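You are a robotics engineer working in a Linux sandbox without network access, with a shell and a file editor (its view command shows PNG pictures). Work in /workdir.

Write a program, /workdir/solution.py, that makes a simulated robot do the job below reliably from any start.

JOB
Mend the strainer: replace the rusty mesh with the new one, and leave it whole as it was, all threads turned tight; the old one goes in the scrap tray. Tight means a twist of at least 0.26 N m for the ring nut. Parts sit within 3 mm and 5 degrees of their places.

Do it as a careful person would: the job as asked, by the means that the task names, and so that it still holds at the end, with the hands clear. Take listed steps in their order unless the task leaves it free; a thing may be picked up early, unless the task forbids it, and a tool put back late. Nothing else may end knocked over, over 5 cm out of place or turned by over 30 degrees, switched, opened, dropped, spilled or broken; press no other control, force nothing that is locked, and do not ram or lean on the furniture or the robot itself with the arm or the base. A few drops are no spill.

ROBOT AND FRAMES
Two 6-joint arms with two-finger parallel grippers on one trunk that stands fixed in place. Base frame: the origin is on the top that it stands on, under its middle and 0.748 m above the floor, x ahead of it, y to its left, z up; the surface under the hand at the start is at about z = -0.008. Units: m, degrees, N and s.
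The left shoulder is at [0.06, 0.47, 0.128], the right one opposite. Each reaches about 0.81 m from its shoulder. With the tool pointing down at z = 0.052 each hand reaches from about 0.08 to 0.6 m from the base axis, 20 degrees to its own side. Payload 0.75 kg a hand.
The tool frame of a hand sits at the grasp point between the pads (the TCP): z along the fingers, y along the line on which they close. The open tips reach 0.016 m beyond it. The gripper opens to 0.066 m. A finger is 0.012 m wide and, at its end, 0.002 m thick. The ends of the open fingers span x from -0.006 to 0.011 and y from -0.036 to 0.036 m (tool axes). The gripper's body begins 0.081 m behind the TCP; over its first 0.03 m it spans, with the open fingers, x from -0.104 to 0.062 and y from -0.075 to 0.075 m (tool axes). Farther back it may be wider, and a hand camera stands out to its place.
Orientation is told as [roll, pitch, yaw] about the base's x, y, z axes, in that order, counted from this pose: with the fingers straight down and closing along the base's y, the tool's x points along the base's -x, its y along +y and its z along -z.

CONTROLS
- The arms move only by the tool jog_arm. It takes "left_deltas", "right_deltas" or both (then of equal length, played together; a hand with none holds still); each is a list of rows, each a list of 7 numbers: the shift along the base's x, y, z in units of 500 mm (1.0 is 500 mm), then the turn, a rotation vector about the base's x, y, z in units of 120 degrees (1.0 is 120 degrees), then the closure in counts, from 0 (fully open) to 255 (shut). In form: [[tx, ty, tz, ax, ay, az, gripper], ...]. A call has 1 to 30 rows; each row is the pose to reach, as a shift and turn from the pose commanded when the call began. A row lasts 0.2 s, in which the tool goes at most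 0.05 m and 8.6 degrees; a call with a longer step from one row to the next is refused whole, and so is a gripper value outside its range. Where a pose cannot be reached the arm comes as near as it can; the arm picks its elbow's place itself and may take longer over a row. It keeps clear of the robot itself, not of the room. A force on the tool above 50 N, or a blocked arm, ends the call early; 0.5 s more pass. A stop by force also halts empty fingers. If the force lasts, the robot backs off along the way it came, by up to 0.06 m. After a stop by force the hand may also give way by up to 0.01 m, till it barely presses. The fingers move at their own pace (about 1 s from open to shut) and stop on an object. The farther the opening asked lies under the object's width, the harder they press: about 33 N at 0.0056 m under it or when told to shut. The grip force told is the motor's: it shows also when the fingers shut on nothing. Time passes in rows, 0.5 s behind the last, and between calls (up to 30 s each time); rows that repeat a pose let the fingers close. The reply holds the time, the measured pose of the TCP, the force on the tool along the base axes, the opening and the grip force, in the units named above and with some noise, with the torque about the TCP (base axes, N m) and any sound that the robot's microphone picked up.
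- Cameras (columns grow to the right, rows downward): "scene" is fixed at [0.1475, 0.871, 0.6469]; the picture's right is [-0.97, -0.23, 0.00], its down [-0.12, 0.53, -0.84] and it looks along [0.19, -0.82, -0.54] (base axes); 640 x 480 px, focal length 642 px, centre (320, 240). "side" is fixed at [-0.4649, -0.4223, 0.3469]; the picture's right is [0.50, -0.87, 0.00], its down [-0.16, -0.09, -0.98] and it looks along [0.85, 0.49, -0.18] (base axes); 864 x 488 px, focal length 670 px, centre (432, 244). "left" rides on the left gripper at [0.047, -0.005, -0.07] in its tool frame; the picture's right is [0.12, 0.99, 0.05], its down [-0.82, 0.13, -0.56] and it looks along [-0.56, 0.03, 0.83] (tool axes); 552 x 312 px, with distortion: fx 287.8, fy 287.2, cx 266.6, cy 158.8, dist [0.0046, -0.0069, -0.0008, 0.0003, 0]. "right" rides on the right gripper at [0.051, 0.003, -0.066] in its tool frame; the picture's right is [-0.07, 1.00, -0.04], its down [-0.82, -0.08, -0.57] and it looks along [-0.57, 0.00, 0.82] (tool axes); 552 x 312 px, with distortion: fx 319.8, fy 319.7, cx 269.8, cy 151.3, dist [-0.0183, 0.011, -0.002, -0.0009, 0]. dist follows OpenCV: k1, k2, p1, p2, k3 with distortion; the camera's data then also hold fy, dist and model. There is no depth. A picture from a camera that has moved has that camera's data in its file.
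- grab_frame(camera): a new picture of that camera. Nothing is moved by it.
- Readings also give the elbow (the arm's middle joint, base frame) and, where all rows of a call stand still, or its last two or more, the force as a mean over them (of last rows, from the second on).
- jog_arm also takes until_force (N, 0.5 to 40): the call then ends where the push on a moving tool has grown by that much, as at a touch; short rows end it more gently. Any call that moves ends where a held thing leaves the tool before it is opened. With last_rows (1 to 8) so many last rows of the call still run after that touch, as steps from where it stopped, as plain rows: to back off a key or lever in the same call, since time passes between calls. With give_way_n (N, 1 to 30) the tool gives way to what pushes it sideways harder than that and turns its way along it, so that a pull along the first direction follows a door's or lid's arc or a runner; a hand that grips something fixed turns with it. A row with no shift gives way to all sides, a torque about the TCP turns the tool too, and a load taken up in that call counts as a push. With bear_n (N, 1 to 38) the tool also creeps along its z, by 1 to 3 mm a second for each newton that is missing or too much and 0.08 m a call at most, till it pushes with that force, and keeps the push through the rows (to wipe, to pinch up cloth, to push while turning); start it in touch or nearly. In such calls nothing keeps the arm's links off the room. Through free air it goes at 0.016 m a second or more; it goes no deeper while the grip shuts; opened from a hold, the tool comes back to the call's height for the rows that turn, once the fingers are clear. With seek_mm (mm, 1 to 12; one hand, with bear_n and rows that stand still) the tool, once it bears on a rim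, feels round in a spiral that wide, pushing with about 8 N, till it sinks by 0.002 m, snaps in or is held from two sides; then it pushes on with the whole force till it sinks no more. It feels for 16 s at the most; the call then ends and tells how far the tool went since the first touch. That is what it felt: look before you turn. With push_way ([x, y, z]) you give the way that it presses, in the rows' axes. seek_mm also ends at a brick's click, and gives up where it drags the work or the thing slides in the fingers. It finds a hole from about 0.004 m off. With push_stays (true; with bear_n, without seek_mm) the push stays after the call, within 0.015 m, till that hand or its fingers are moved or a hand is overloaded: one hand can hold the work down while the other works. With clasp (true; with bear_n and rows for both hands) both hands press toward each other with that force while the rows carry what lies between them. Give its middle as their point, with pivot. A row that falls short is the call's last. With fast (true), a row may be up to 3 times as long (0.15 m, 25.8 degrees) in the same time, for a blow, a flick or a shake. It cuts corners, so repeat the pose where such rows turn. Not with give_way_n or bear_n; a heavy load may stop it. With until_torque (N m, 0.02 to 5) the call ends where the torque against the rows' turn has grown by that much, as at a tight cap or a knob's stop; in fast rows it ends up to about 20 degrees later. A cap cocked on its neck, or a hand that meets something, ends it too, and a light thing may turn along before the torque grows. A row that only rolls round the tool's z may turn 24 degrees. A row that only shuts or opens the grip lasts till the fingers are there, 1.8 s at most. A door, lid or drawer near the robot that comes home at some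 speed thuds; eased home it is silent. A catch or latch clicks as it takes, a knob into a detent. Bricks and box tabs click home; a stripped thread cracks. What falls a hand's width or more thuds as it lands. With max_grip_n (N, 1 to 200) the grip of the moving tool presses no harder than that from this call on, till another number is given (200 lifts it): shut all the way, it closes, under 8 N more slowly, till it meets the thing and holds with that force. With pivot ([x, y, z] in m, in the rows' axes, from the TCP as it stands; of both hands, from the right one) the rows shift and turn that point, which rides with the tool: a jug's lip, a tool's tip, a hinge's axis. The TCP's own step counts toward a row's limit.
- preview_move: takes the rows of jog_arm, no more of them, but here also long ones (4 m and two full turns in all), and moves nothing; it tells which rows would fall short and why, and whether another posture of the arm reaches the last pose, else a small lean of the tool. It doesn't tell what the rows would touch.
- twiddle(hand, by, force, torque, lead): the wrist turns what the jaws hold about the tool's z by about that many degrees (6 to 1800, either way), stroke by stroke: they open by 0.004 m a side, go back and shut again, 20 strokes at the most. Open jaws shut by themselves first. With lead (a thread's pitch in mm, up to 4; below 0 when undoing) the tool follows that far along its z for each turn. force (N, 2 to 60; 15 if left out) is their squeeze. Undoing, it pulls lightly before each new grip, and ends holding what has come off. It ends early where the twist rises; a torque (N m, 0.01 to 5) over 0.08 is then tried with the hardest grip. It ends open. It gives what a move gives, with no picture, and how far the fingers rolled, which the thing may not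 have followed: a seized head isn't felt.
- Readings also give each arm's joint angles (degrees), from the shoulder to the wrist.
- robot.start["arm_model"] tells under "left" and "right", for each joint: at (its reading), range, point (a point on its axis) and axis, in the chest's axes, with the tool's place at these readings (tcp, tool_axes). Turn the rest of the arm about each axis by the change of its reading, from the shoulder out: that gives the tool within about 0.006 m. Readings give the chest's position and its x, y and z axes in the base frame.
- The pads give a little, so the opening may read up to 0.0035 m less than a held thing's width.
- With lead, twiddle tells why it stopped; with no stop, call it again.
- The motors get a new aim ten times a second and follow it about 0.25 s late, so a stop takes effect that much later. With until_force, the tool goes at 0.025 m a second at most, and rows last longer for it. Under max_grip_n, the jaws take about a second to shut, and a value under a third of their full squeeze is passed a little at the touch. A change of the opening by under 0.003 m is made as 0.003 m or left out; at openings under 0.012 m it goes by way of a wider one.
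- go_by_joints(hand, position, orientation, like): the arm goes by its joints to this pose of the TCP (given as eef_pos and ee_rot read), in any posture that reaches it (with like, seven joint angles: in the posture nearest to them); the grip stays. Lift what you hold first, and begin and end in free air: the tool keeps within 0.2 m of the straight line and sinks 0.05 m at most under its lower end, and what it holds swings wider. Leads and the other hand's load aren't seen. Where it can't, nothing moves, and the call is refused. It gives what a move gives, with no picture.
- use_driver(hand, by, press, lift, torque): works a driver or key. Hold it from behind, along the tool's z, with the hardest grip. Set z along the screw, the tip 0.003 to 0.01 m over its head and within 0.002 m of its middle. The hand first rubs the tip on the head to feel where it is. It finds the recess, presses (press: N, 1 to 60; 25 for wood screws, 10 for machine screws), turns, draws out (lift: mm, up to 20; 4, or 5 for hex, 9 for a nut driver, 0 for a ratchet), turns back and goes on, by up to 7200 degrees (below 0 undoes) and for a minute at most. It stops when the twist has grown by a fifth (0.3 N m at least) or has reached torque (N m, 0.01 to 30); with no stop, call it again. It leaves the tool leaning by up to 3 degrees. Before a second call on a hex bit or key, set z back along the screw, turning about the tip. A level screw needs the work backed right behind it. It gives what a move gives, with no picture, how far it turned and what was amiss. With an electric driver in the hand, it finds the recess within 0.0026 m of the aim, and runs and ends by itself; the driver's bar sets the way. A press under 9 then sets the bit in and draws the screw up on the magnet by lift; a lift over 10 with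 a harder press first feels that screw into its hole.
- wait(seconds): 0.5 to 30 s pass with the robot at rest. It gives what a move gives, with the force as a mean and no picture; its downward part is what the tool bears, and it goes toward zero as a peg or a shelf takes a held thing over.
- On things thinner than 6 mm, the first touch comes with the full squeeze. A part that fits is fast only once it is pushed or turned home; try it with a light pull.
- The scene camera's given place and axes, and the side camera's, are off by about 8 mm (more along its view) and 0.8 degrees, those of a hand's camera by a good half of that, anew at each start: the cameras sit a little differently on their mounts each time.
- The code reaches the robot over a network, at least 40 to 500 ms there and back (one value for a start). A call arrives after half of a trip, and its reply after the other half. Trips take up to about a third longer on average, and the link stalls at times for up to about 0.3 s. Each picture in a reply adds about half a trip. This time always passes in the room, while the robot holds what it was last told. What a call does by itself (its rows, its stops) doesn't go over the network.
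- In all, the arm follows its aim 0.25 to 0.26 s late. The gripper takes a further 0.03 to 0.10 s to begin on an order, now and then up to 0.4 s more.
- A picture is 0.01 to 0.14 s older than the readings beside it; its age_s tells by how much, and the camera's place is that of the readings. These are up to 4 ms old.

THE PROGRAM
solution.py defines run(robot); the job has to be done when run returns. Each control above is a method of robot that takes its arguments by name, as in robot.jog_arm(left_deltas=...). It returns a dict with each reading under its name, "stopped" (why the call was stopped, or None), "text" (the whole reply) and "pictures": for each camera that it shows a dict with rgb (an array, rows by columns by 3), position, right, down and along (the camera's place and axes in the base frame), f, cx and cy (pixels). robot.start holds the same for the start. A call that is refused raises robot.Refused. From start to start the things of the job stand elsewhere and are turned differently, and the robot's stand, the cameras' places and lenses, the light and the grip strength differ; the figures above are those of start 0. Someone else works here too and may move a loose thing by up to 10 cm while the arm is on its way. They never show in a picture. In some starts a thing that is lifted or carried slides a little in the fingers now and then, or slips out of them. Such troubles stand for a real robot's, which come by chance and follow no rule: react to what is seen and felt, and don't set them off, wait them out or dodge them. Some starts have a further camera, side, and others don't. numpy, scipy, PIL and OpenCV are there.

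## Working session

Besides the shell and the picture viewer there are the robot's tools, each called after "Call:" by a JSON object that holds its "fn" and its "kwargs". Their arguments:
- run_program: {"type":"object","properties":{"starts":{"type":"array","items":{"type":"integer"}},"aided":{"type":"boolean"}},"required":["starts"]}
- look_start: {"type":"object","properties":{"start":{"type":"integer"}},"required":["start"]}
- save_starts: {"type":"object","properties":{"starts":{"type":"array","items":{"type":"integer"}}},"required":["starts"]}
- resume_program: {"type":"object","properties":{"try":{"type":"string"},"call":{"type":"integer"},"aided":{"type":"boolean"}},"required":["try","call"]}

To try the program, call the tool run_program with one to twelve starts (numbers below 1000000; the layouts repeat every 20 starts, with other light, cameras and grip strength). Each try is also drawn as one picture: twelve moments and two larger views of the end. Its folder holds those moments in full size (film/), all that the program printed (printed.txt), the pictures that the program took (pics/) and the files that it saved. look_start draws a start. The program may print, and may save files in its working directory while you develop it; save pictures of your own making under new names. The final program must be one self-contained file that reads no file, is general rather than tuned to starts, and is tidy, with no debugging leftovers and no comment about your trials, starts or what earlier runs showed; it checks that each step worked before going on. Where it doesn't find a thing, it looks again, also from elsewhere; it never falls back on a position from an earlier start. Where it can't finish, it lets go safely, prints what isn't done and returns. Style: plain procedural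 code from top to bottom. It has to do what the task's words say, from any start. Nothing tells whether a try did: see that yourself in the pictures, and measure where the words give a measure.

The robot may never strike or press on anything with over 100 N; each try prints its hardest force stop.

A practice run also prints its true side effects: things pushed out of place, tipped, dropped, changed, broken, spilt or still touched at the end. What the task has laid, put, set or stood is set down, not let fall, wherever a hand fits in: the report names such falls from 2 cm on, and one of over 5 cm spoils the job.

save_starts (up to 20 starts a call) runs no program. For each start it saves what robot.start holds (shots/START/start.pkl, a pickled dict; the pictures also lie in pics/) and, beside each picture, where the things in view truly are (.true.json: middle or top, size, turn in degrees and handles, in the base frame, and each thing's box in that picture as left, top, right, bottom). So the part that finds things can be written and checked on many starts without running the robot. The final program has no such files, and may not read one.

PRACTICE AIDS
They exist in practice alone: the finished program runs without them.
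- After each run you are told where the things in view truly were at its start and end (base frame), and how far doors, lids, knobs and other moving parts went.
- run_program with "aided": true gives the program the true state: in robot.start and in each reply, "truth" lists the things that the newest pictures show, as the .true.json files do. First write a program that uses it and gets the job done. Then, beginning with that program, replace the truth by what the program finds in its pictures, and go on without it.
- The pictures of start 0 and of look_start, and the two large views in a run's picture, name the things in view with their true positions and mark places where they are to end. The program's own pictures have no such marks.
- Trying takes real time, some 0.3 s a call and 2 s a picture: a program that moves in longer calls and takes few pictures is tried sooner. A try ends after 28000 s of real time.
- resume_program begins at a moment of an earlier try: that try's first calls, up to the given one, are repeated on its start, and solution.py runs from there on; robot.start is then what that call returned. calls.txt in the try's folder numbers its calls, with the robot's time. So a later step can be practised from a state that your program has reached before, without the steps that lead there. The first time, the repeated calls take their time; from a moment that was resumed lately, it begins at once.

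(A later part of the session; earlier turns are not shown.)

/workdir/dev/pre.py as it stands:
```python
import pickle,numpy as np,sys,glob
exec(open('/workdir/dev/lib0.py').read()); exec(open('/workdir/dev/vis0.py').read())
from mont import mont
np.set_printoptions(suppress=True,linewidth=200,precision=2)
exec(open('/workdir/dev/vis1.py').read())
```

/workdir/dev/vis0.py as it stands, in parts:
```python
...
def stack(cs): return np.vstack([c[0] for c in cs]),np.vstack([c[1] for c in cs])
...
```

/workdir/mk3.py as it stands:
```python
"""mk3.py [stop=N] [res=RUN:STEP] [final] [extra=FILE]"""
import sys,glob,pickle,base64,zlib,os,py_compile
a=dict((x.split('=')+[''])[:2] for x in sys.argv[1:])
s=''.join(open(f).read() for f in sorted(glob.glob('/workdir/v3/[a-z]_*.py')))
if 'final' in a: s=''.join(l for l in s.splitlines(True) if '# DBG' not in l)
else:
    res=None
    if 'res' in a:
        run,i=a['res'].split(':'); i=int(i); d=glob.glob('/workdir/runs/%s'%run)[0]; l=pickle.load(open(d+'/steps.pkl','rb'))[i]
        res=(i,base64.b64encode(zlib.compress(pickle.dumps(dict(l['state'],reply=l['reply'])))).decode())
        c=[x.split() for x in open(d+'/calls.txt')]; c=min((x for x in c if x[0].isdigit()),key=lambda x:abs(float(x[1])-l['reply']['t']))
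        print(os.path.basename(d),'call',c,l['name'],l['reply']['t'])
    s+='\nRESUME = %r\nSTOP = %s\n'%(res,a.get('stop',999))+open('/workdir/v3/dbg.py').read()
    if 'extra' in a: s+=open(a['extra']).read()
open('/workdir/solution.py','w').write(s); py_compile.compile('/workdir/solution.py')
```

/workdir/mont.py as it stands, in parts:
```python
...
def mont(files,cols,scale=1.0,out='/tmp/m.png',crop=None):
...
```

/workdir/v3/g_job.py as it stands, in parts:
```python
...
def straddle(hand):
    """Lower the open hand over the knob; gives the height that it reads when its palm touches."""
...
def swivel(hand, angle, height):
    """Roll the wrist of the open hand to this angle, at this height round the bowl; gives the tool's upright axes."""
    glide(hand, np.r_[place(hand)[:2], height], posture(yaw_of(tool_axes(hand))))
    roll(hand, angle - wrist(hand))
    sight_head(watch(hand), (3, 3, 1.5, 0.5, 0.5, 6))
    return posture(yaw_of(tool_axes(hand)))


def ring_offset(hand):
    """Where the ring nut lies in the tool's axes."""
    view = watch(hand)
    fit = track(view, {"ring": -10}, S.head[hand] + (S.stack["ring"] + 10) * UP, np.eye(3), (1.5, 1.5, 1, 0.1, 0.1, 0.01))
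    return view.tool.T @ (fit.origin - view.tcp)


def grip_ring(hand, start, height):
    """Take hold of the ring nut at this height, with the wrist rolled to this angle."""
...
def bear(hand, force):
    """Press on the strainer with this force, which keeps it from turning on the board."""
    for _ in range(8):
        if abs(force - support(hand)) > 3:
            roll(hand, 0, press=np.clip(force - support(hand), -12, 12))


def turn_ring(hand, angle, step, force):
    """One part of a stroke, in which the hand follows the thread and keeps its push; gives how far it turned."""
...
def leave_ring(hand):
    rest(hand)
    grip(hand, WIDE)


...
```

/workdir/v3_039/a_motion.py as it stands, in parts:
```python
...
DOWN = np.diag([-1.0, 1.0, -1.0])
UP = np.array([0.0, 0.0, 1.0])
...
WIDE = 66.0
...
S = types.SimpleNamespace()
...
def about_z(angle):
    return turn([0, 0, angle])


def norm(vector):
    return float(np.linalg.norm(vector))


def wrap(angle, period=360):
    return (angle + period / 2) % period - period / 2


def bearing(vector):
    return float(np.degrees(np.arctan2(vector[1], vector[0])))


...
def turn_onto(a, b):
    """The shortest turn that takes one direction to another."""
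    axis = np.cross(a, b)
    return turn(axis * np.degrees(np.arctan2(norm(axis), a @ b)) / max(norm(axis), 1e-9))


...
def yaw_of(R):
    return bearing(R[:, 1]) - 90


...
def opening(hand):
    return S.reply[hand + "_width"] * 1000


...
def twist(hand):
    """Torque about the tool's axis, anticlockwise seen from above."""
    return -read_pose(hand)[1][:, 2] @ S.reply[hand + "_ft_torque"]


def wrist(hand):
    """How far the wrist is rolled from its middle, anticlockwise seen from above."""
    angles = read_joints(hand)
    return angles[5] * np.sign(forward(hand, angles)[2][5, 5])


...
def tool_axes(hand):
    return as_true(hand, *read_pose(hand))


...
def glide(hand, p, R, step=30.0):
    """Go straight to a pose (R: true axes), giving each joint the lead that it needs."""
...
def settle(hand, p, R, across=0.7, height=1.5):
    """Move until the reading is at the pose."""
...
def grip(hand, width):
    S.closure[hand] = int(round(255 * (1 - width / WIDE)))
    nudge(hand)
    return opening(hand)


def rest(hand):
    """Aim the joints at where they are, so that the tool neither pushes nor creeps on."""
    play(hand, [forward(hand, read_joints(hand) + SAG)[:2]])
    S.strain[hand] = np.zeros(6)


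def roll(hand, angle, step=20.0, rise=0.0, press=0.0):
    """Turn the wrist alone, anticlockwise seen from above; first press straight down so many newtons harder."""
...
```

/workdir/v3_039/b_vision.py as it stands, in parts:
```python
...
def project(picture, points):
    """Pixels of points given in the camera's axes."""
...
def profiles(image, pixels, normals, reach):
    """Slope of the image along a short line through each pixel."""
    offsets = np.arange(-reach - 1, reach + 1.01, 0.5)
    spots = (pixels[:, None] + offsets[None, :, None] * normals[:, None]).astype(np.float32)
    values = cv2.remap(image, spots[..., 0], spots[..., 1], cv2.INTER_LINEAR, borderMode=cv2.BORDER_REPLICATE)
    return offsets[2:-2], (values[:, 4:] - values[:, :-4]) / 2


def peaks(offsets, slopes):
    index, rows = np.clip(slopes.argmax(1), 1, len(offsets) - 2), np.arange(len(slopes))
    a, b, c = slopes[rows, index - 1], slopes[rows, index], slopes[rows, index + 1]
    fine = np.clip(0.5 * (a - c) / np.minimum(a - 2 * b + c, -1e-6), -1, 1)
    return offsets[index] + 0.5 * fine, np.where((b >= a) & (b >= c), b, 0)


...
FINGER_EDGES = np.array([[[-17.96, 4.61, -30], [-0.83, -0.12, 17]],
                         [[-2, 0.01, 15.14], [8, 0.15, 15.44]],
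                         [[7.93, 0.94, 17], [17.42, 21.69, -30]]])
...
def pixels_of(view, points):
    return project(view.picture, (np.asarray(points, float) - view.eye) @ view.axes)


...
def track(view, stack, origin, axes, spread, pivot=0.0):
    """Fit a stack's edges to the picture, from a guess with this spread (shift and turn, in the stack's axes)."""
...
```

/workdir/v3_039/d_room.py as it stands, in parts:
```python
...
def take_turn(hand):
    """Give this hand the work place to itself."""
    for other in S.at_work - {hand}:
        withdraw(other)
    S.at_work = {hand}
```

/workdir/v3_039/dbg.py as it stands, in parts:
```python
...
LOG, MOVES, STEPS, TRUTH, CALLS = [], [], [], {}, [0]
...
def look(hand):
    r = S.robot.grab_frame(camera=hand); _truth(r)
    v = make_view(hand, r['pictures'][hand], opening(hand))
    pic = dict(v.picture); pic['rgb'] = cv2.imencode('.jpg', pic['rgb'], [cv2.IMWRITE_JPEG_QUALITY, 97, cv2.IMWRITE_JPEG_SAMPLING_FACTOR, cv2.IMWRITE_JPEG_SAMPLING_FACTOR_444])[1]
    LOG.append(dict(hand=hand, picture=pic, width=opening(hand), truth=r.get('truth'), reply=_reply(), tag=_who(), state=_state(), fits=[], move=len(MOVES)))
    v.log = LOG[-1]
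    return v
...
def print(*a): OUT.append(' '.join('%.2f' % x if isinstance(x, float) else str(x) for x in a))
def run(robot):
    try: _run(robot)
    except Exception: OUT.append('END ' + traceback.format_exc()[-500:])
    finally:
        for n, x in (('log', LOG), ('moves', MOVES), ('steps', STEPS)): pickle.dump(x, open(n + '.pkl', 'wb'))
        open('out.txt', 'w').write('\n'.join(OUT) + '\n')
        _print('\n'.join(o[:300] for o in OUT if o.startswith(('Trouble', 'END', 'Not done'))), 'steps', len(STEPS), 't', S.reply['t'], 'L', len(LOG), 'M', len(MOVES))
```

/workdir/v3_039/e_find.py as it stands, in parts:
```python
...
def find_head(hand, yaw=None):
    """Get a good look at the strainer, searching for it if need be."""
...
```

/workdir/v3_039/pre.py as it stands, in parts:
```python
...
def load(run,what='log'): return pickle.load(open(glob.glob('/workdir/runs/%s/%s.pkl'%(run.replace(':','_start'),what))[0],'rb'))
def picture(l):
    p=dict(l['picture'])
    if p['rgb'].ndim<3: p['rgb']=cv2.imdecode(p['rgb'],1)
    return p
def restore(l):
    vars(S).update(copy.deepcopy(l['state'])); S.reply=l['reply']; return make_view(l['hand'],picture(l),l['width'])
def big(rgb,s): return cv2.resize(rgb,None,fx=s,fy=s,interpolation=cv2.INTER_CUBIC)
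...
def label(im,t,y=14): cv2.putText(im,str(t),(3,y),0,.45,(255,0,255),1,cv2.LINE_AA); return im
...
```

```bash
cd /workdir && cat > xp/seat6.py <<'E'

def obs(tag):
    look('right'); LOG[-1]['note']=tag
def ro(hand,note):
    o=ring_offset(hand); LOG[-1]['note']=note; return o
def test(hand,palm,a):
    grip_ring(hand,W[0]+20,palm+3.6); bear(hand,10); rec=[]
    if a>40: a+=turn_ring(hand,36-a,10,10)
    n=0
    while a>-20 and n<12 and twist(hand)<.5:
        a+=turn_ring(hand,-2,15,12); n+=twist(hand)>.17
        if twist(hand)>.12: rec.append('%.0f:%.2f'%(a,twist(hand)))
    ok=twist(hand)>.2
    while a<15: a+=turn_ring(hand,3,15,12)
    a+=turn_ring(hand,80-a,10,8)
    leave_ring(hand); print('  test',*rec); obs('ok' if ok else 'bad'); g=lambda n: TRUTH[n]['yaw']; return wrap(g('ring nut')-g('strainer head'))
W=[0]
def pinch(hand,palm,angle,width,tag):
    middle=np.median(S.middles)
    R = swivel(hand, angle, palm + 16)
    settle(hand, np.r_[(S.head[hand] - 3 * R[:, 0])[:2], palm + 10], R, 0.6, 1)
    grip(hand,46); rest(hand); obs('pre'+tag); rec=[]
    for _ in range(10):
        a0=ro(hand,'s0'); S.reply=S.robot.wait(seconds=1.5)
        along, across = ro(hand,'s1')[:2] - [0, middle]
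        rec.append('%.2f>%.2f'%(a0[1]-middle,across))
        if abs(across) > 0.12:
            roll(hand, np.clip(-bearing([max(along, 2), across]), -15, 15), 1)
            continue
        grip(hand,width); across=ro(hand,'held'+tag)[1]-middle; obs('held'+tag); w=opening(hand)
        grip(hand,46); rec.append('[w%.1f %.2f] %.2f'%(w,across,ro(hand,'after')[1]-middle)); obs('after'+tag)
        if abs(across)<.2: break
    grip(hand,WIDE); print('  pinch',tag,*rec)
def open_up():
    hand=S.worker; take_turn(hand); find_head(hand); rnd=np.random.default_rng(int(S.head[hand][0]))
    facing=turn_onto(-UP,np.array([0,1.,0]))@DOWN; p=S.head['right']+[-50,-150,110]
    glide('right',p+[0,-60,100],facing); glide('right',p+[0,-40,0],facing); glide('right',p,facing); rest('right'); obs('virgin')
    palm=straddle(hand); v=look('right'); b=bearing(S.head['right']-v.eye); print('bearing',b)
    W[0]=wrist(hand)+wrap(b-180-yaw_of(tool_axes(hand))); print('W',W[0]); swivel(hand,W[0],palm+16); obs('virgin'); a=test(hand,palm,0)
    for w in (-120,-50,50,120): grip_ring(hand,w,palm+3.6); leave_ring(hand); obs('gripped')
    B=W[0]-90*np.sign(W[0])
    for i in range(6):
        R=swivel(hand,W[0]+rnd.uniform(-45,45),palm+16); settle(hand,np.r_[(S.head[hand]+rnd.choice([-2,2])*R[:,1])[:2],palm+12],R); grip(hand,39); grip(hand,WIDE); obs('off')
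        for angle,tag in [(W[0],'X'),(B,'Y')][::1 if i%2 else -1]: pinch(hand,palm,angle,[39,39.3,39.6][i//2],tag)
        a=test(hand,palm,a)
    raise SystemError
E
sed -i 's/traceback.format_exc()\[-500:\]/(traceback.format_exc()[-500:] if sys.exc_info()[0] is not SystemError else "")/' v3/dbg.py; python3 mk3.py extra=xp/seat6.py
```

```text
(no output)
```

Call:
{"fn": "run_program", "kwargs": {"starts": [0,1,3], "aided": true}}

```text
start 0: the program ran to its end; ended at 1274 s after 1055 calls; force stops 0; side effects: none; picture: runs/041_start0/film.png
truly, at the start (base frame, m): new mesh middle [0.179, -0.057, 0.028], turned 170.0 degrees; swirl plug middle [0.251, 0.028, 0.104], turned -91.0 degrees; strainer bowl middle [0.251, 0.028, 0.098], turned -91.0 degrees; ring nut middle [0.251, 0.028, 0.057], turned -91.0 degrees; drain knob middle [0.251, 0.028, 0.142], turned -91.0 degrees; rusty mesh middle [0.251, 0.028, 0.074], turned -91.0 degrees; scrap top [0.351, -0.157, 0.004], turned 83.0 degrees; strainer head middle [0.251, 0.028, 0.03], turned -91.0 degrees; strainer board middle [0.312, 0.033, -0.004], turned -95.0 degrees; scrap tray middle [0.351, -0.157, 0.011], turned 83.0 degrees; teal t-shirt middle [0.581, -0.168, 0.024], its own corners (two of the hem, then the upper outer ends) [[0.66, -0.171, -0.006], [0.587, -0.172, -0.006], [0.541, -0.065, -0.007], [0.628, -0.249, -0.007]], the middle of its top edge [0.499, -0.137, -0.003], 20% lying open; strainer leaflet middle [0.627, 0.222, 0.125], turned -100.0 degrees
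truly, at the end (base frame, m): new mesh middle [0.179, -0.057, 0.028], turned 170.0 degrees; swirl plug middle [0.253, 0.029, 0.104], turned -92.0 degrees; strainer bowl middle [0.253, 0.029, 0.098], turned -88.0 degrees; ring nut middle [0.253, 0.029, 0.057], turned -14.0 degrees; drain knob middle [0.253, 0.029, 0.142], turned -88.0 degrees; rusty mesh middle [0.253, 0.029, 0.074], turned -92.0 degrees; scrap top [0.351, -0.157, 0.004], turned 83.0 degrees; strainer head middle [0.253, 0.029, 0.03], turned -92.0 degrees; strainer board middle [0.312, 0.034, -0.004], turned -96.0 degrees; scrap tray middle [0.351, -0.157, 0.011], turned 83.0 degrees; teal t-shirt middle [0.581, -0.168, 0.024], its own corners (two of the hem, then the upper outer ends) [[0.66, -0.171, -0.006], [0.587, -0.172, -0.006], [0.541, -0.065, -0.007], [0.628, -0.249, -0.007]], the middle of its top edge [0.499, -0.137, -0.003], 20% lying open; strainer leaflet middle [0.627, 0.222, 0.125], turned -100.0 degrees
END  steps 2 t 1273.2 L 281 M 717

start 1: the program ran to its end; ended at 1604 s after 1083 calls; force stops 0; side effects: none; picture: runs/041_start1/film.png
truly, at the start (base frame, m): new mesh middle [0.253, -0.095, 0.035], turned 156.0 degrees; swirl plug middle [0.211, 0.106, 0.112], turned -94.0 degrees; strainer bowl middle [0.211, 0.106, 0.105], turned -94.0 degrees; ring nut middle [0.211, 0.106, 0.064], turned -94.0 degrees; drain knob middle [0.211, 0.106, 0.149], turned -94.0 degrees; rusty mesh middle [0.211, 0.106, 0.081], turned -94.0 degrees; scrap top [0.361, -0.063, 0.012], turned 101.0 degrees; scrap tray middle [0.361, -0.063, 0.019], turned 101.0 degrees; strainer leaflet middle [0.529, 0.331, 0.132], turned -85.0 degrees; strainer head middle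 [0.211, 0.106, 0.038], turned -94.0 degrees; strainer board middle [0.282, 0.099, 0.004], turned -79.0 degrees; teal t-shirt middle [0.598, -0.015, 0.032], its own corners (two of the hem, then the upper outer ends) [[0.674, 0.005, 0.001], [0.605, -0.017, 0.001], [0.53, 0.072, 0.001], [0.667, -0.08, 0.001]], the middle of its top edge [0.511, -0.009, 0.005], 20% lying open
truly, at the end (base frame, m): new mesh middle [0.254, -0.095, 0.035], turned 156.0 degrees; swirl plug middle [0.214, 0.108, 0.112], turned -92.0 degrees; strainer bowl middle [0.214, 0.108, 0.105], turned -90.0 degrees; ring nut middle [0.214, 0.108, 0.065], turned -15.0 degrees; drain knob middle [0.214, 0.108, 0.149], turned -90.0 degrees; rusty mesh middle [0.214, 0.108, 0.081], turned -92.0 degrees; strainer head middle [0.214, 0.108, 0.038], turned -92.0 degrees; strainer board middle [0.282, 0.099, 0.004], turned -79.0 degrees; scrap tray middle [0.361, -0.063, 0.019], turned 101.0 degrees; sock airer board middle [0.194, 0.082, -0.254], turned -79.0 degrees; strainer leaflet middle [0.529, 0.331, 0.132], turned -85.0 degrees; teal t-shirt middle [0.598, -0.015, 0.032], its own corners (two of the hem, then the upper outer ends) [[0.674, 0.005, 0.001], [0.605, -0.017, 0.001], [0.53, 0.072, 0.001], [0.667, -0.08, 0.001]], the middle of its top edge [0.511, -0.009, 0.005], 20% lying open; sock airer arm middle [0.162, 0.393, -0.245], turned -79.0 degrees; sock airer arm middle [0.103, 0.381, -0.245], turned -79.0 degrees; sock airer arm middle [0.221, 0.405, -0.245], turned -79.0 degrees
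END  steps 2 t 1602.7 L 355 M 639

start 3: the program ran to its end; ended at 925 s after 857 calls; force stops 0; side effects: none; picture: runs/041_start3/film.png
truly, at the start (base frame, m): new mesh middle [0.17, 0.067, 0.029], turned 51.0 degrees; swirl plug middle [0.259, 0.061, 0.105], turned -91.0 degrees; strainer bowl middle [0.259, 0.061, 0.099], turned -91.0 degrees; ring nut middle [0.259, 0.061, 0.057], turned -91.0 degrees; drain knob middle [0.259, 0.061, 0.142], turned -91.0 degrees; rusty mesh middle [0.259, 0.061, 0.075], turned -91.0 degrees; scrap top [0.374, -0.094, 0.005], turned -16.0 degrees; strainer head middle [0.259, 0.061, 0.031], turned -91.0 degrees; scrap tray middle [0.374, -0.094, 0.012], turned -16.0 degrees; strainer board middle [0.316, 0.061, -0.003], turned -85.0 degrees; strainer leaflet middle [0.59, 0.322, 0.126], turned -78.0 degrees; teal t-shirt middle [0.617, -0.088, 0.025], its own corners (two of the hem, then the upper outer ends) [[0.696, -0.076, -0.006], [0.625, -0.091, -0.006], [0.56, 0.006, -0.006], [0.679, -0.16, -0.006]], the middle of its top edge [0.532, -0.072, -0.002], 20% lying open
truly, at the end (base frame, m): new mesh middle [0.169, 0.069, 0.029], turned 51.0 degrees; swirl plug middle [0.263, 0.069, 0.105], turned -91.0 degrees; strainer bowl middle [0.264, 0.068, 0.099], turned -90.0 degrees; ring nut middle [0.263, 0.069, 0.058], turned -13.0 degrees; drain knob middle [0.264, 0.068, 0.142], turned -91.0 degrees; rusty mesh middle [0.263, 0.069, 0.075], turned -91.0 degrees; scrap top [0.373, -0.092, 0.005], turned -16.0 degrees; strainer head middle [0.263, 0.069, 0.031], turned -91.0 degrees; strainer board middle [0.316, 0.063, -0.003], turned -85.0 degrees; scrap tray middle [0.373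, -0.092, 0.012], turned -16.0 degrees; teal t-shirt middle [0.617, -0.088, 0.025], its own corners (two of the hem, then the upper outer ends) [[0.696, -0.076, -0.006], [0.625, -0.091, -0.006], [0.56, 0.006, -0.006], [0.679, -0.16, -0.006]], the middle of its top edge [0.532, -0.072, -0.002], 20% lying open; strainer leaflet middle [0.59, 0.322, 0.126], turned -78.0 degrees
END  steps 2 t 925.0 L 223 M 598
```

```bash
cd /workdir && for i in 0 1 3; do echo == $i; grep -E "^  (pinch|test)|^W|Trouble|!!" runs/041_start$i/out.txt | sed -E 's/(^|[^0-9])0\./\1./g' | cut -c1-150 | head -11; done; python3 - <<'E'
exec(open('/workdir/v3/pre.py').read())
ims=[]
for s in (0,1,3):
    L=load('041:%d'%s)
    for n in ('virgin','heldX','heldY'):
        l=[l for l in L if l.get('note')==n and l['hand']=='right'][0]; ims.append(label(picture(l)['rgb'],n))
mont(ims,3)
E
```

```text
== 0
W -49.68
  test -0:.42 -2:.29 -5:.22 -7:.34 -8:.35 -10:.62
  pinch Y -.29>-.30 .04>.02 [w38.7 .74] .60 .60>.58 -.95>-.98 .28>.29 .11>.11 [w38.7 .06] -.09
  pinch X .57>.53 -.05>-.04 [w39.1 -.08] .40
  test
  pinch X .52>.56 -.41>-.44 .52>.48 .12>.12 [w39.1 .04] .06
  pinch Y -1.51>-1.48 .02>.05 [w39.1 -.06] .30
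  test
  pinch Y .01>.28 .00>.03 [w39.1 .57] .79 .80>.79 -.00>.04 [w39.1 .05] -.11
  pinch X -1.05>-1.05 .20>.20 .33>.33 -.25>-.26 -.02>-.01 [w39.1 .26] .04 .06>.02 [w39.1 -.12] -.29
  test
== 1
W -48.31
  test -0:.51
  pinch Y -.88>-.89 .17>.17 -.15>-.14 .46>.46 -.62>-.61 .10>.11 [w39.0 .64] .30 .32>.32 .31>.29 -.73>-.79 .07>.09 [w39.0 .27] .23
  pinch X .33>.35 -.33>-.32 .09>.08 [w39.0 .32] -.06 -.04>-.04 [w39.0 .30] .19 .21>.20 -.35>-.33 .27>.27 -.20>-.20 .61>.58 -.41>-.42
  test 8:.36 5:.40 4:.35 2:.50
  pinch X -.47>-.47 -.08>-.09 [w39.0 .20] -.19
  pinch Y .11>.10 [w39.0 -.06] -.44
  test
  pinch Y .58>.58 -.39>-.39 -.12>-.37 .78>.77 -.03>-.03 [w39.0 -.26] -.74 -.76>-.74 -.20>-.18 .67>.67 -.19>-.19 .24>.23
  pinch X .23>.09 [w39.0 .15] .55
  test
== 3
W -50.07
  test -0:.39 -0:.89
  pinch Y .13>.15 -.04>-.04 [w39.1 .04] -.01
  pinch X .96>.96 -.78>-1.00 -.36>-.35 -.05>-.04 [w39.1 -.04] .02
  test
  pinch X .56>.55 .31>.29 -.29>-.28 -.39>-.35 .00>.01 [w39.1 -.02] -.00
  pinch Y -.26>-.27 -.03>-.02 [w39.1 .04] .01
  test
  pinch Y -.93>-.91 .50>.50 .68>.66 -.04>-.05 [w39.7 -.07] -.94
  pinch X .06>.06 [w39.7 .03] .25
  test 1:.16 -1:.23 -2:.64
```

View /tmp/m.png

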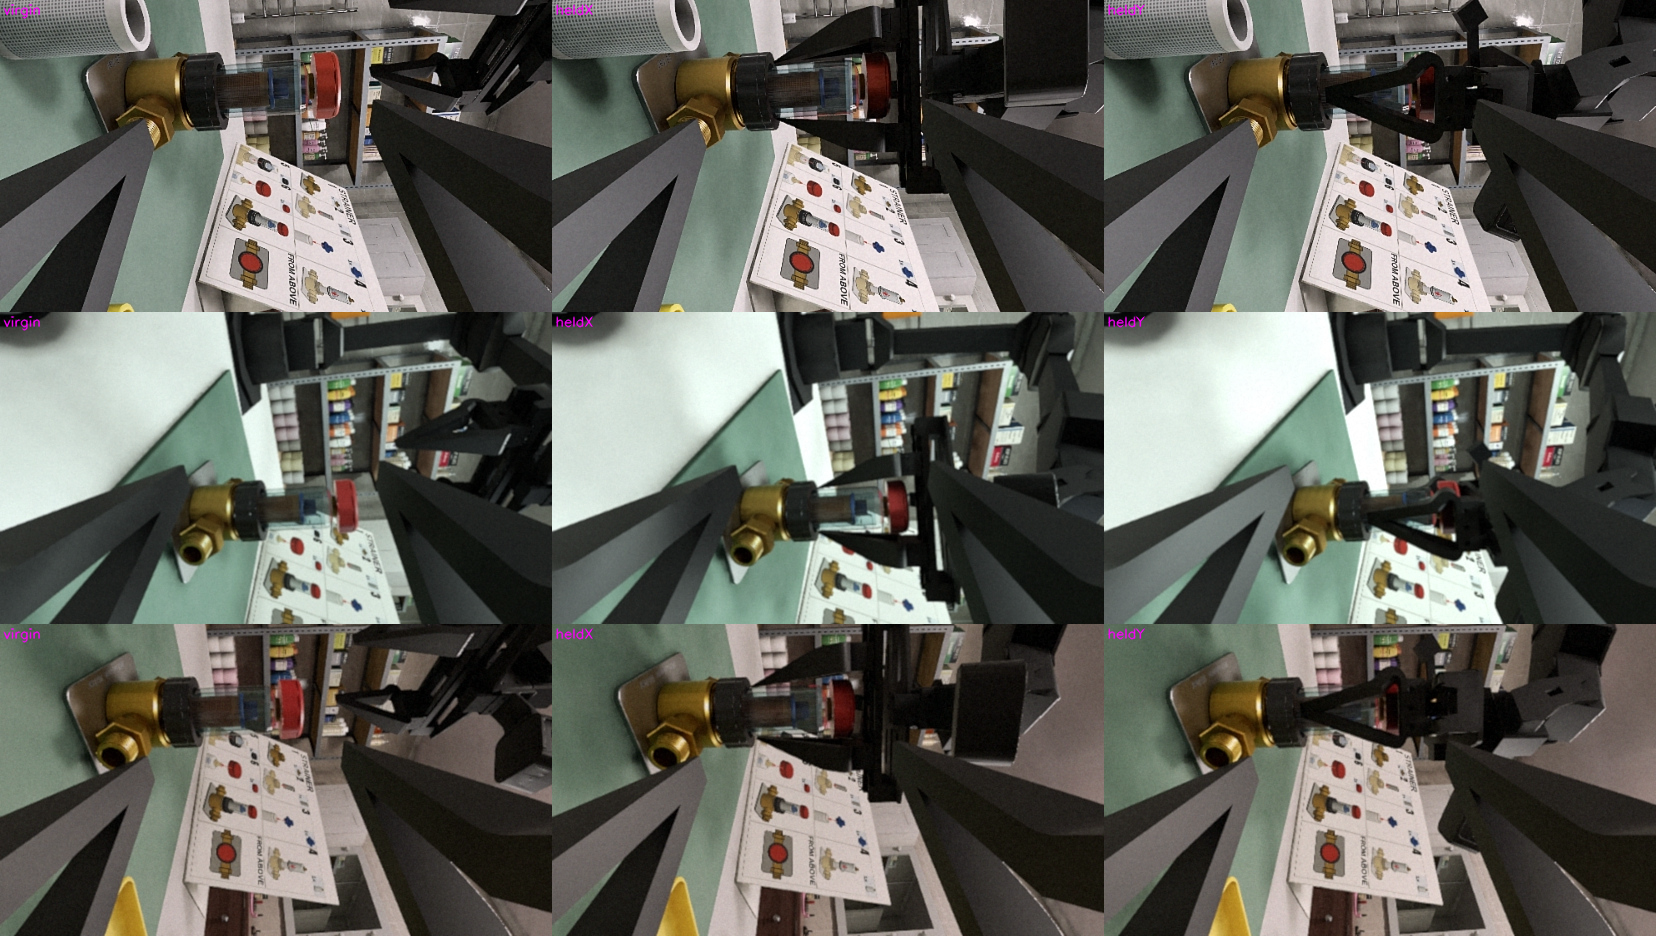

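```bash
cd /workdir && cat > ob.py <<'E'
exec(open('/workdir/v3/pre.py').read())
def strip(v,c,z0,z1):
    w=(c-v.eye)*[1,1,0]; w/=norm(w); x=np.cross(w,UP)
    u=np.arange(-40,40,.1); z=np.linspace(z0,z1,12)
    uv=pixels_of(v,c+u[None,:,None]*x+z[:,None,None]*UP).astype(np.float32)
    return u,cv2.remap(v.picture['rgb'].astype(np.float32),uv[...,0],uv[...,1],cv2.INTER_LINEAR)
def edges(u,p,r,sg=1,win=3):
    g=np.gradient(cv2.GaussianBlur(p[None],(0,1),sigmaX=5,sigmaY=.01)[0])*sg; o=[]
    for s in (-1,1):
        m=abs(u-s*r)<win; i=np.argmax(np.where(m,-s*g,-1e9)); w=np.maximum(-s*g[i-12:i+13]-.3*abs(g[i]),0); o.append((w*u[i-12:i+13]).sum()/w.sum())
    return np.mean(o),o[1]-o[0]
L=load(sys.argv[1]); c=None; ims=[]; e0=None
for i,l in enumerate(L):
    n=l.get('note')
    if n and l['hand']=='left' and n=='heldX':
        v=restore(l); f=l['fits'][-1]; o=v.tool.T@(f['origin']-v.tcp); print('(y%.2f t%.1f)'%(o[1]*np.sign(v.tool[0,1])*-1,np.degrees(v.tool[0,2])),end=' ')
    if l['hand']!='right' or n not in ('virgin','preX','heldX','afterX','ok','bad','afterY'): continue
    if n=='afterY': print('Y',end=' '); continue
    v=restore(l)
    if c is None:
        f=track(v,S.stack,S.head['right'],about_z(S.heading['right']),(8,8,8,2,2,2),70)
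        for _ in range(2): f=track(v,S.stack,f.origin,f.axes,(3,3,3,1,1,1),70)
        c=f.origin; Q=turn_onto(f.axes[:,2],UP); eye=c+Q@(v.eye-c); axes=Q@v.axes
    v.eye,v.axes=eye,axes
    for win in (8,3,3):
        u,p=strip(v,c,52,62); r,rw=edges(u,p.mean((0,2)),28.6,-1,win); w=(c-v.eye)*[1,1,0]; c=c+r*np.cross(w/norm(w),UP)
    u,p=strip(v,c,137,144); p=p.mean(0); k,kw=edges(u,p[:,0]-p[:,1],24.2*rw/57.2)
    if e0 is None: e0=k
    print('%s %.2f'%(n[:3],k-e0),end='\n' if n in('ok','bad') else ' ')
    if n in ('virgin','ok','bad'):
        w=(c-v.eye)*[1,1,0]; x=np.cross(w/norm(w),UP); g=np.mgrid[155:30:-.3,-34:34:.3]
        uv=pixels_of(v,c+g[1][...,None]*x+g[0][...,None]*UP).astype(np.float32); ims.append(label(cv2.remap(v.picture['rgb'],uv[...,0],uv[...,1],cv2.INTER_CUBIC),n))
pickle.dump(ims,open('/tmp/ob%s.pkl'%sys.argv[1][-1],'wb'))
E
for s in 0 1 3; do echo == $s; python3 ob.py 041:$s; done; python3 -c "
exec(open('/workdir/v3/pre.py').read())
mont(sum([pickle.load(open('/tmp/ob%s.pkl'%s,'rb'))[:8] for s in '03'],[]),8)"
```

```text
== 0
vir 0.00 vir 0.04 ok 0.24
Y Y pre 0.37 (y0.05 t0.0) hel 1.49 aft 1.93 bad 0.42
pre 0.54 (y-0.06 t-0.3) hel 1.74 aft 0.59 Y bad 0.46
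Y Y pre -0.07 (y-0.29 t-0.2) hel 0.21 aft 0.25 (y0.09 t-0.1) hel 0.60 aft 0.12 bad -0.02
pre 0.00 (y-0.10 t-0.2) hel 0.42 aft -0.44 Y bad 0.45
Y Y Y pre 0.76 (y-0.10 t-0.3) hel 1.53 aft -0.33 bad 0.73
pre -1.23 (y0.12 t-0.3) hel -1.20 aft 0.09 Y bad 0.38
== 1
vir nan vir nan ok nan
Y Y pre nan (y-0.40 t-0.3) hel nan aft nan (y-0.38 t-0.3) hel nan aft nan ok nan
pre nan (y-0.36 t-0.0) hel nan aft nan Y bad nan
Y pre nan (y-0.39 t0.0) hel nan aft nan bad nan
pre nan (y-0.58 t-0.0) hel nan aft nan (y-0.59 t-0.0) hel nan aft nan (y-0.60 t-0.0) hel nan aft nan Y bad nan
Y pre nan (y0.05 t0.3) hel nan aft nan (y0.08 t0.2) hel nan aft nan bad nan
pre nan (y-0.67 t-0.2) hel nan aft nan (y-0.14 t-0.2) hel nan aft nan Y Y bad nan
== 3
vir 0.00 vir 0.10 ok 2.17
Y pre -0.40 (y0.13 t-0.1) hel 0.23 aft 0.10 bad 0.10
pre 0.37 (y0.11 t-0.0) hel 0.65 aft -2.83 Y bad -0.35
Y pre 0.37 (y0.06 t0.3) hel -0.96 aft 0.43 ok -0.17
pre -0.04 (y0.09 t0.0) hel -1.79 aft -0.17 Y ok -0.15
Y pre -0.33 (y-0.05 t-0.0) hel -0.55 aft -0.40 bad -0.52
pre 0.66 (y0.27 t0.4) hel 0.46 aft -0.94 (y0.58 t0.5) hel 0.16 aft 0.73 Y bad 0.01/workdir/ob.py:10: RuntimeWarning: invalid value encountered in scalar divide
  m=abs(u-s*r)<win; i=np.argmax(np.where(m,-s*g,-1e9)); w=np.maximum(-s*g[i-12:i+13]-.3*abs(g[i]),0); o.append((w*u[i-12:i+13]).sum()/w.sum())
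```

View /tmp/m.png

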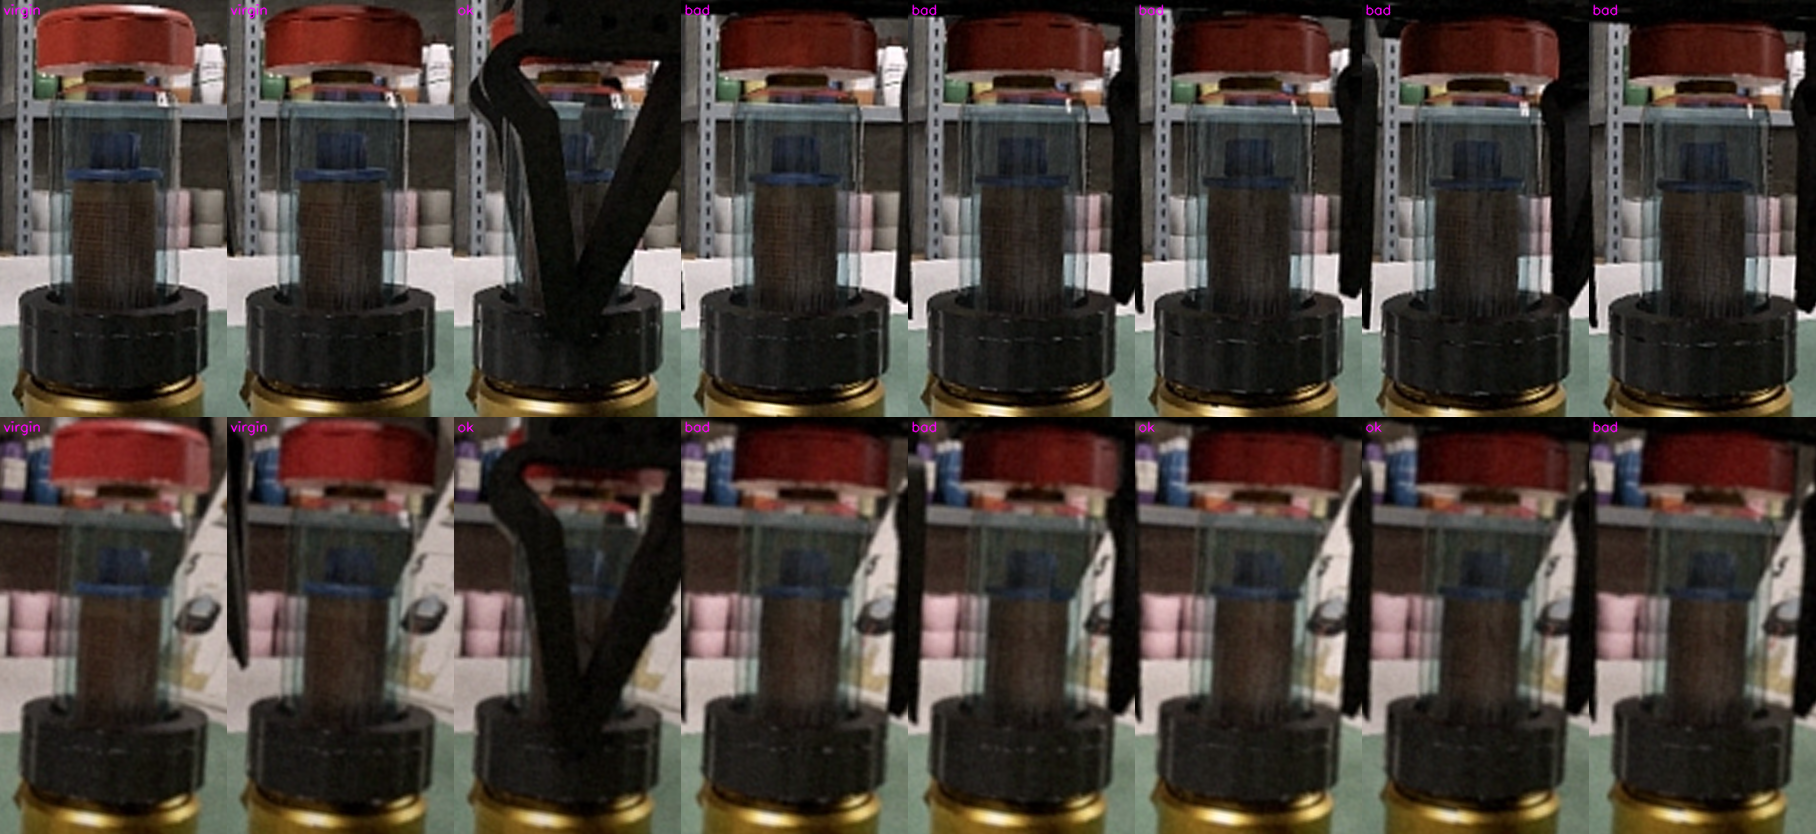

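```bash
cd /workdir && python3 - <<'E'
exec(open('/workdir/v3/pre.py').read())
res={True:[],False:[]}
for d in sorted(glob.glob('runs/04[01]_*')):
    L=pickle.load(open(d+'/log.pkl','rb')); T=[l for l in open(d+'/out.txt') if l.startswith('  test')]
    ok=[any(float(x.split(':')[1])>.4 for x in t.split() if ':' in x) for t in T]
    I=[i for i,l in enumerate(L) if 'test/grip_ring/swivel' in l['tag']]
    for j,(i,o) in enumerate(zip(I,ok)):
        if j==0: continue
        s={}
        for l in L[i:]:
            if 'test' not in l['tag'] and 'open_up/swivel' not in l['tag']: break
            t={x['name']:x for x in l['truth']}
            if 'strainer head' in t and 'strainer bowl' in t:
                h=np.array(t['strainer head']['centre'][:2]); s[tuple(h)+tuple(t['strainer bowl']['centre'])]=np.round((t['strainer bowl']['centre'][:2]-h)*1000)
        res[o].append(np.mean([abs(x).sum() for x in s.values()]))
for k,v in res.items(): print(k,len(v),np.mean(v),np.round(v,1))
for x in L[40]['truth']:
    if x['name'] in('strainer bowl','ring nut','drain knob','swirl plug','rusty mesh','strainer head'): print(x)
print(L[40]['hand'],L[40]['tag'])
E
```

```text
True 11 0.07575757575757575 [0.  0.  0.  0.  0.  0.  0.  0.3 0.  0.  0.5]
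False 37 0.536036036036036 [0.7 0.5 1.  0.  0.3 1.3 0.5 1.  0.5 0.  0.5 0.  0.  0.3 0.  1.  0.  1.  1.  1.5 1.  0.  0.  0.  1.  1.  1.  0.5 1.  0.  0.  0.5 0.5 0.  0.5 0.  1.7]
{'name': 'swirl plug', 'centre': [0.259, 0.061, 0.105], 'size': [0.029, 0.029, 0.022], 'yaw': -91.0, 'tilt': 0, 'foot_top_z': [0.094, 0.116]}
{'name': 'strainer bowl', 'centre': [0.259, 0.061, 0.099], 'size': [0.047, 0.047, 0.095], 'yaw': -91.0, 'tilt': 0, 'foot_top_z': [0.051, 0.146]}
{'name': 'ring nut', 'centre': [0.259, 0.061, 0.058], 'size': [0.057, 0.057, 0.019], 'yaw': -13.0, 'tilt': 0, 'foot_top_z': [0.048, 0.067]}
{'name': 'drain knob', 'centre': [0.259, 0.061, 0.142], 'size': [0.048, 0.048, 0.016], 'yaw': -91.0, 'tilt': 0, 'foot_top_z': [0.134, 0.15]}
{'name': 'rusty mesh', 'centre': [0.259, 0.061, 0.075], 'size': [0.025, 0.025, 0.055], 'yaw': -91.0, 'tilt': 0, 'foot_top_z': [0.047, 0.102]}
{'name': 'strainer head', 'centre': [0.259, 0.061, 0.031], 'size': [0.132, 0.08, 0.06], 'yaw': -91.0, 'tilt': 0, 'foot_top_z': [0.001, 0.061]}
right open_up/obs
```

```bash
cd /workdir && python3 - <<'E'
exec(open('/workdir/v3/pre.py').read())
import collections
np.set_printoptions(precision=2)
def z(t,n): return np.r_[t[n]['centre'][2],t[n]['foot_top_z']]*1000
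A=collections.defaultdict(list)
for d in sorted(glob.glob('runs/03[345]_*')+glob.glob('runs/04[01]_*')):
    L=pickle.load(open(d+'/log.pkl','rb')); z0=None; B=collections.defaultdict(list)
    T=[l for l in open(d+'/out.txt') if l.startswith('  test')]
    ok=[any(float(x.split(':')[1])>.4 for x in t.split() if ':' in x) for t in T]; j=-1
    for l in L:
        if 'test/grip_ring/swivel' in l['tag']: j+=1
        t={x['name']:x for x in l['truth'] or []}
        if not all(n in t for n in ('strainer bowl','drain knob','ring nut','strainer head')): continue
        v=np.array([np.r_[z(t,'strainer bowl'),z(t,'drain knob')].mean(),z(t,'ring nut').mean(),z(t,'strainer head').mean()])
        if z0 is None: z0=v
        k='unscrew' if 'unscrew/grip' in l['tag'] else 'screw' if l['tag'].startswith('screw/grip') else 'fitted' if l['tag'].startswith('screw/straddle') else 'test %s'%ok[j] if 'test/grip' in l['tag'] and j>0 else None
        if k: B[k].append(v-z0)
    for k in B: A[k].append(np.mean(B[k],0))
for k in A: print(k,len(A[k]),np.mean(A[k],0),np.array(A[k])[:,0])
E
```

```text
unscrew 19 [0.   3.18 0.  ] [0. 0. 0. 0. 0. 0. 0. 0. 0. 0. 0. 0. 0. 0. 0. 0. 0. 0. 0.]
fitted 19 [0.   5.73 0.  ] [0. 0. 0. 0. 0. 0. 0. 0. 0. 0. 0. 0. 0. 0. 0. 0. 0. 0. 0.]
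screw 19 [-0.01  2.55  0.  ] [ 0.   0.   0.   0.   0.   0.   0.   0.   0.   0.   0.   0.   0.   0.   0.   0.  -0.1  0.   0. ]
test True 6 [0.   0.41 0.  ] [0. 0. 0. 0. 0. 0.]
test False 8 [0.   0.45 0.  ] [0. 0. 0. 0. 0. 0. 0. 0.]
```

```bash
cd /workdir && cat > fg.py <<'E'
exec(open('/workdir/v3/pre.py').read())
def fingers(v,w):
    spot,axes=S.mount[v.hand]; im=cv2.GaussianBlur(v.picture['rgb'].astype(np.float32).mean(2),(0,0),.7); o=[]
    for side in (-1,1):
        a,b=(FINGER_EDGES[2]+[0,w/2,0])*[1,side,1]; P=a+np.linspace(.25,.8,40)[:,None]*(b-a)
        f=lambda P: project(v.picture,(P-spot)@axes); px=f(P); al=f(P+.01*(b-a))-px; n=al[:,::-1]*[1,-1]/np.linalg.norm(al,axis=1)[:,None]
        of,sl=profiles(im,px,n,3); off,st=peaks(of,abs(sl)); J=((f(P+[0,.1,0])-px)*n).sum(1)/.1
        o.append(np.median((off/J)[st>4]) if (st>4).any() else np.nan)
    return o,abs(J).mean()
if __name__=='__main__':
  for s in (0,3):
    L=load('041:%d'%s); ims=[]
    for i,l in enumerate(L):
        if l['hand']=='left' and l.get('note','').startswith('held'):
            v=restore(l); (a,b),J=fingers(v,l['width']); print('%s %.1f mid %.2f w %.2f |'%(l['note'][-1],l['width'],(a+b)/2,l['width']+b-a),end=' '); ims.append(np.clip((np.log(v.picture['rgb']+6.)-np.log(6))*68,0,255).astype(np.uint8))
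    print(J)
  mont([big(x,1.7) for x in ims[:2]],2)
E
python3 fg.py; for i in 0 1 3; do echo == $i; grep -E "^  (pinch|test)|Trouble|!!" runs/041_start$i/out.txt | sed -E 's/-?[0-9.]+>-?[0-9.]+ //g; s/(^|[^0-9])0\./\1./g' | cut -c1-150 | tail -9; done
```

```text
Y 38.7 mid -0.07 w 39.28 | Y 38.7 mid -0.09 w 39.24 | X 39.1 mid -0.03 w 39.46 | X 39.1 mid -0.03 w 39.46 | Y 39.1 mid -0.11 w 39.40 | Y 39.1 mid -0.07 w 39.40 | Y 39.1 mid -0.10 w 39.50 | X 39.1 mid -0.09 w 39.41 | X 39.1 mid -0.08 w 39.36 | X 39.1 mid -0.07 w 39.37 | Y 39.1 mid -0.05 w 39.40 | Y 39.7 mid -0.07 w 39.92 | Y 39.7 mid -0.09 w 39.95 | Y 39.7 mid -0.11 w 40.03 | X 39.7 mid -0.06 w 39.88 | X 39.7 mid -0.04 w 40.21 | Y 39.7 mid -0.07 w 40.18 | 1.0477387454822424
Y 39.1 mid -0.21 w 39.27 | X 39.1 mid -0.18 w 39.17 | X 39.1 mid -0.20 w 39.23 | Y 39.1 mid -0.20 w 39.23 | Y 39.7 mid -0.21 w 39.87 | X 39.7 mid -0.17 w 39.88 | X 39.1 mid -0.20 w 39.17 | Y 39.1 mid -0.21 w 39.21 | Y 39.9 mid -0.23 w 40.25 | X 39.9 mid -0.22 w 40.28 | X 39.9 mid -0.18 w 39.94 | X 39.9 mid -0.18 w 39.94 | Y 39.9 mid -0.23 w 40.04 | 1.762945405001648
== 0
  pinch X [w39.1 .06] -.18
  pinch Y [w39.1 .16] -.31
  test
  pinch Y [w39.7 .53] .38 [w39.7 .39] .23 [w39.7 -.06] -.23
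  pinch X [w39.7 .04] -.11
  test
  pinch X [w39.7 -.16] .65
  pinch Y [w39.7 .48] .10 .14>.16
  test
== 1
  pinch X [w38.9 .39] .00 [w39.0 .40] .01 [w39.0 .40] .02
  pinch Y [w39.0 -.26] .47 .30>.27
  test
  pinch Y [w40.0 -.27] .45 .69>.68
  pinch X [w40.0 -.23] .03 [w40.0 -.27] -.46 -.30>-.33
  test
  pinch X [w40.0 .47] .11 [w40.0 -.05] -.21
  pinch Y [w40.0 .58] .26 [w40.0 .02] .50
  test
== 3
  pinch X [w39.1 -.01] -.24
  pinch Y [w39.1 .01] -.02
  test 7:.21 5:.25 4:.27 1:.24 -1:.39 -1:.80
  pinch Y [w39.9 -.09] .39
  pinch X [w39.9 .13] .10
  test
  pinch X [w39.9 -.21] -.13 [w39.9 -.52] -.13 -.23>-.22
  pinch Y [w39.9 -.05] -.14
  test
```

View /tmp/m.png

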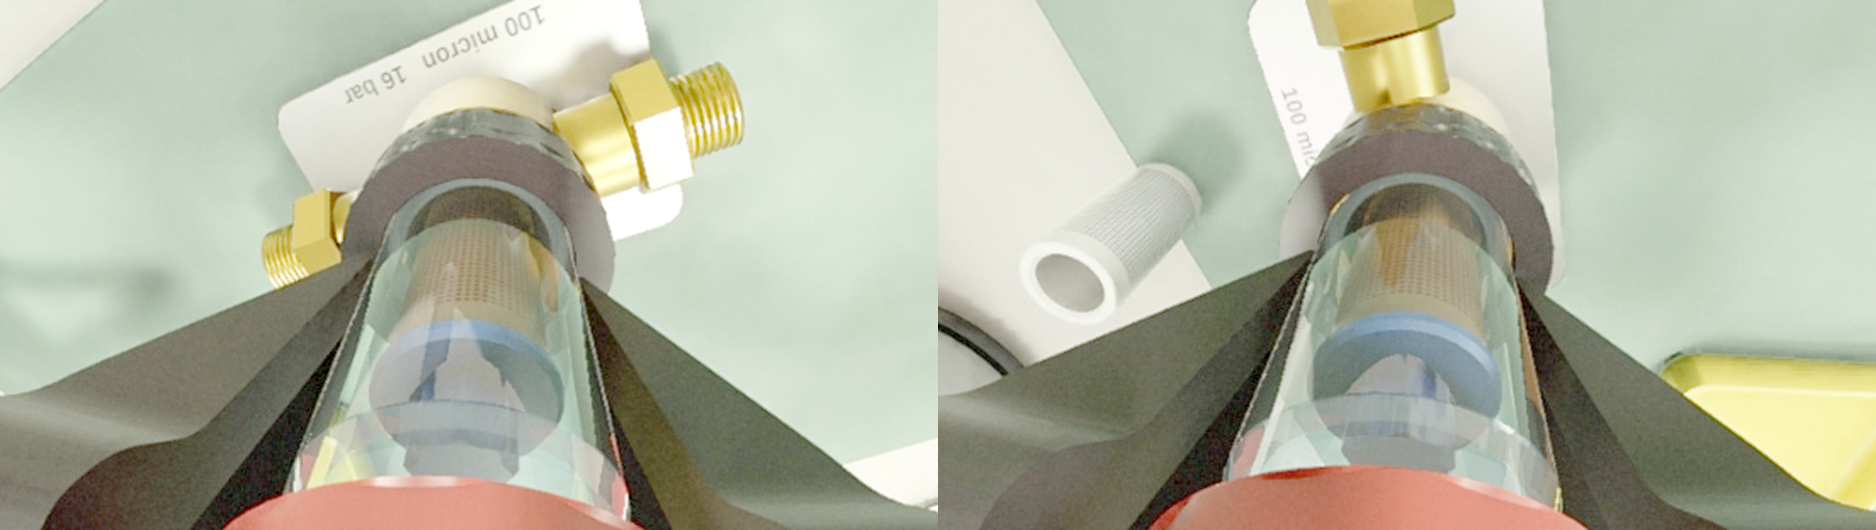

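```bash
cd /workdir && cat > pol.py <<'E'
exec(open('/workdir/v3/pre.py').read())
RR=np.arange(12,31,.1); AA=np.radians(np.arange(-110,110.1,1))
def polar(l):
    v=restore(l); h=l['hand']
    f=track(v,{'ring':-10},S.head[h]+(S.stack['ring']+10)*UP,np.eye(3),(1.5,1.5,1,.1,.1,.01))
    x=v.tool[:,0]*[1,1,0]; y=v.tool[:,1]*[1,1,0]
    P=f.origin+9.2*UP+RR[:,None,None]*(np.cos(AA)[:,None]*x+np.sin(AA)[:,None]*y)
    uv=pixels_of(v,P).astype(np.float32)
    return cv2.remap(v.picture['rgb'].astype(np.float32),uv[...,0],uv[...,1],cv2.INTER_CUBIC)
if __name__=='__main__':
  ims=[]
  for s in range(5):
    L=load('040:%d'%s)
    a=[i for i,l in enumerate(L) if l['tag'].endswith('open_up/tr')]
    b=[i for i,l in enumerate(L) if 'grip_ring/swivel' in l['tag']]
    for i in b[:4]+a[:4]:
        im=cv2.GaussianBlur(polar(L[i]),(0,0),sigmaX=2,sigmaY=.5); ims.append(label(np.clip((np.log(np.maximum(im,0)+6)-np.log(8))*90,0,255).astype(np.uint8)[::-1].copy(),'%d %d'%(s,i)))
  mont(ims,8)
E
python3 pol.py
```

```text
(no output)
```

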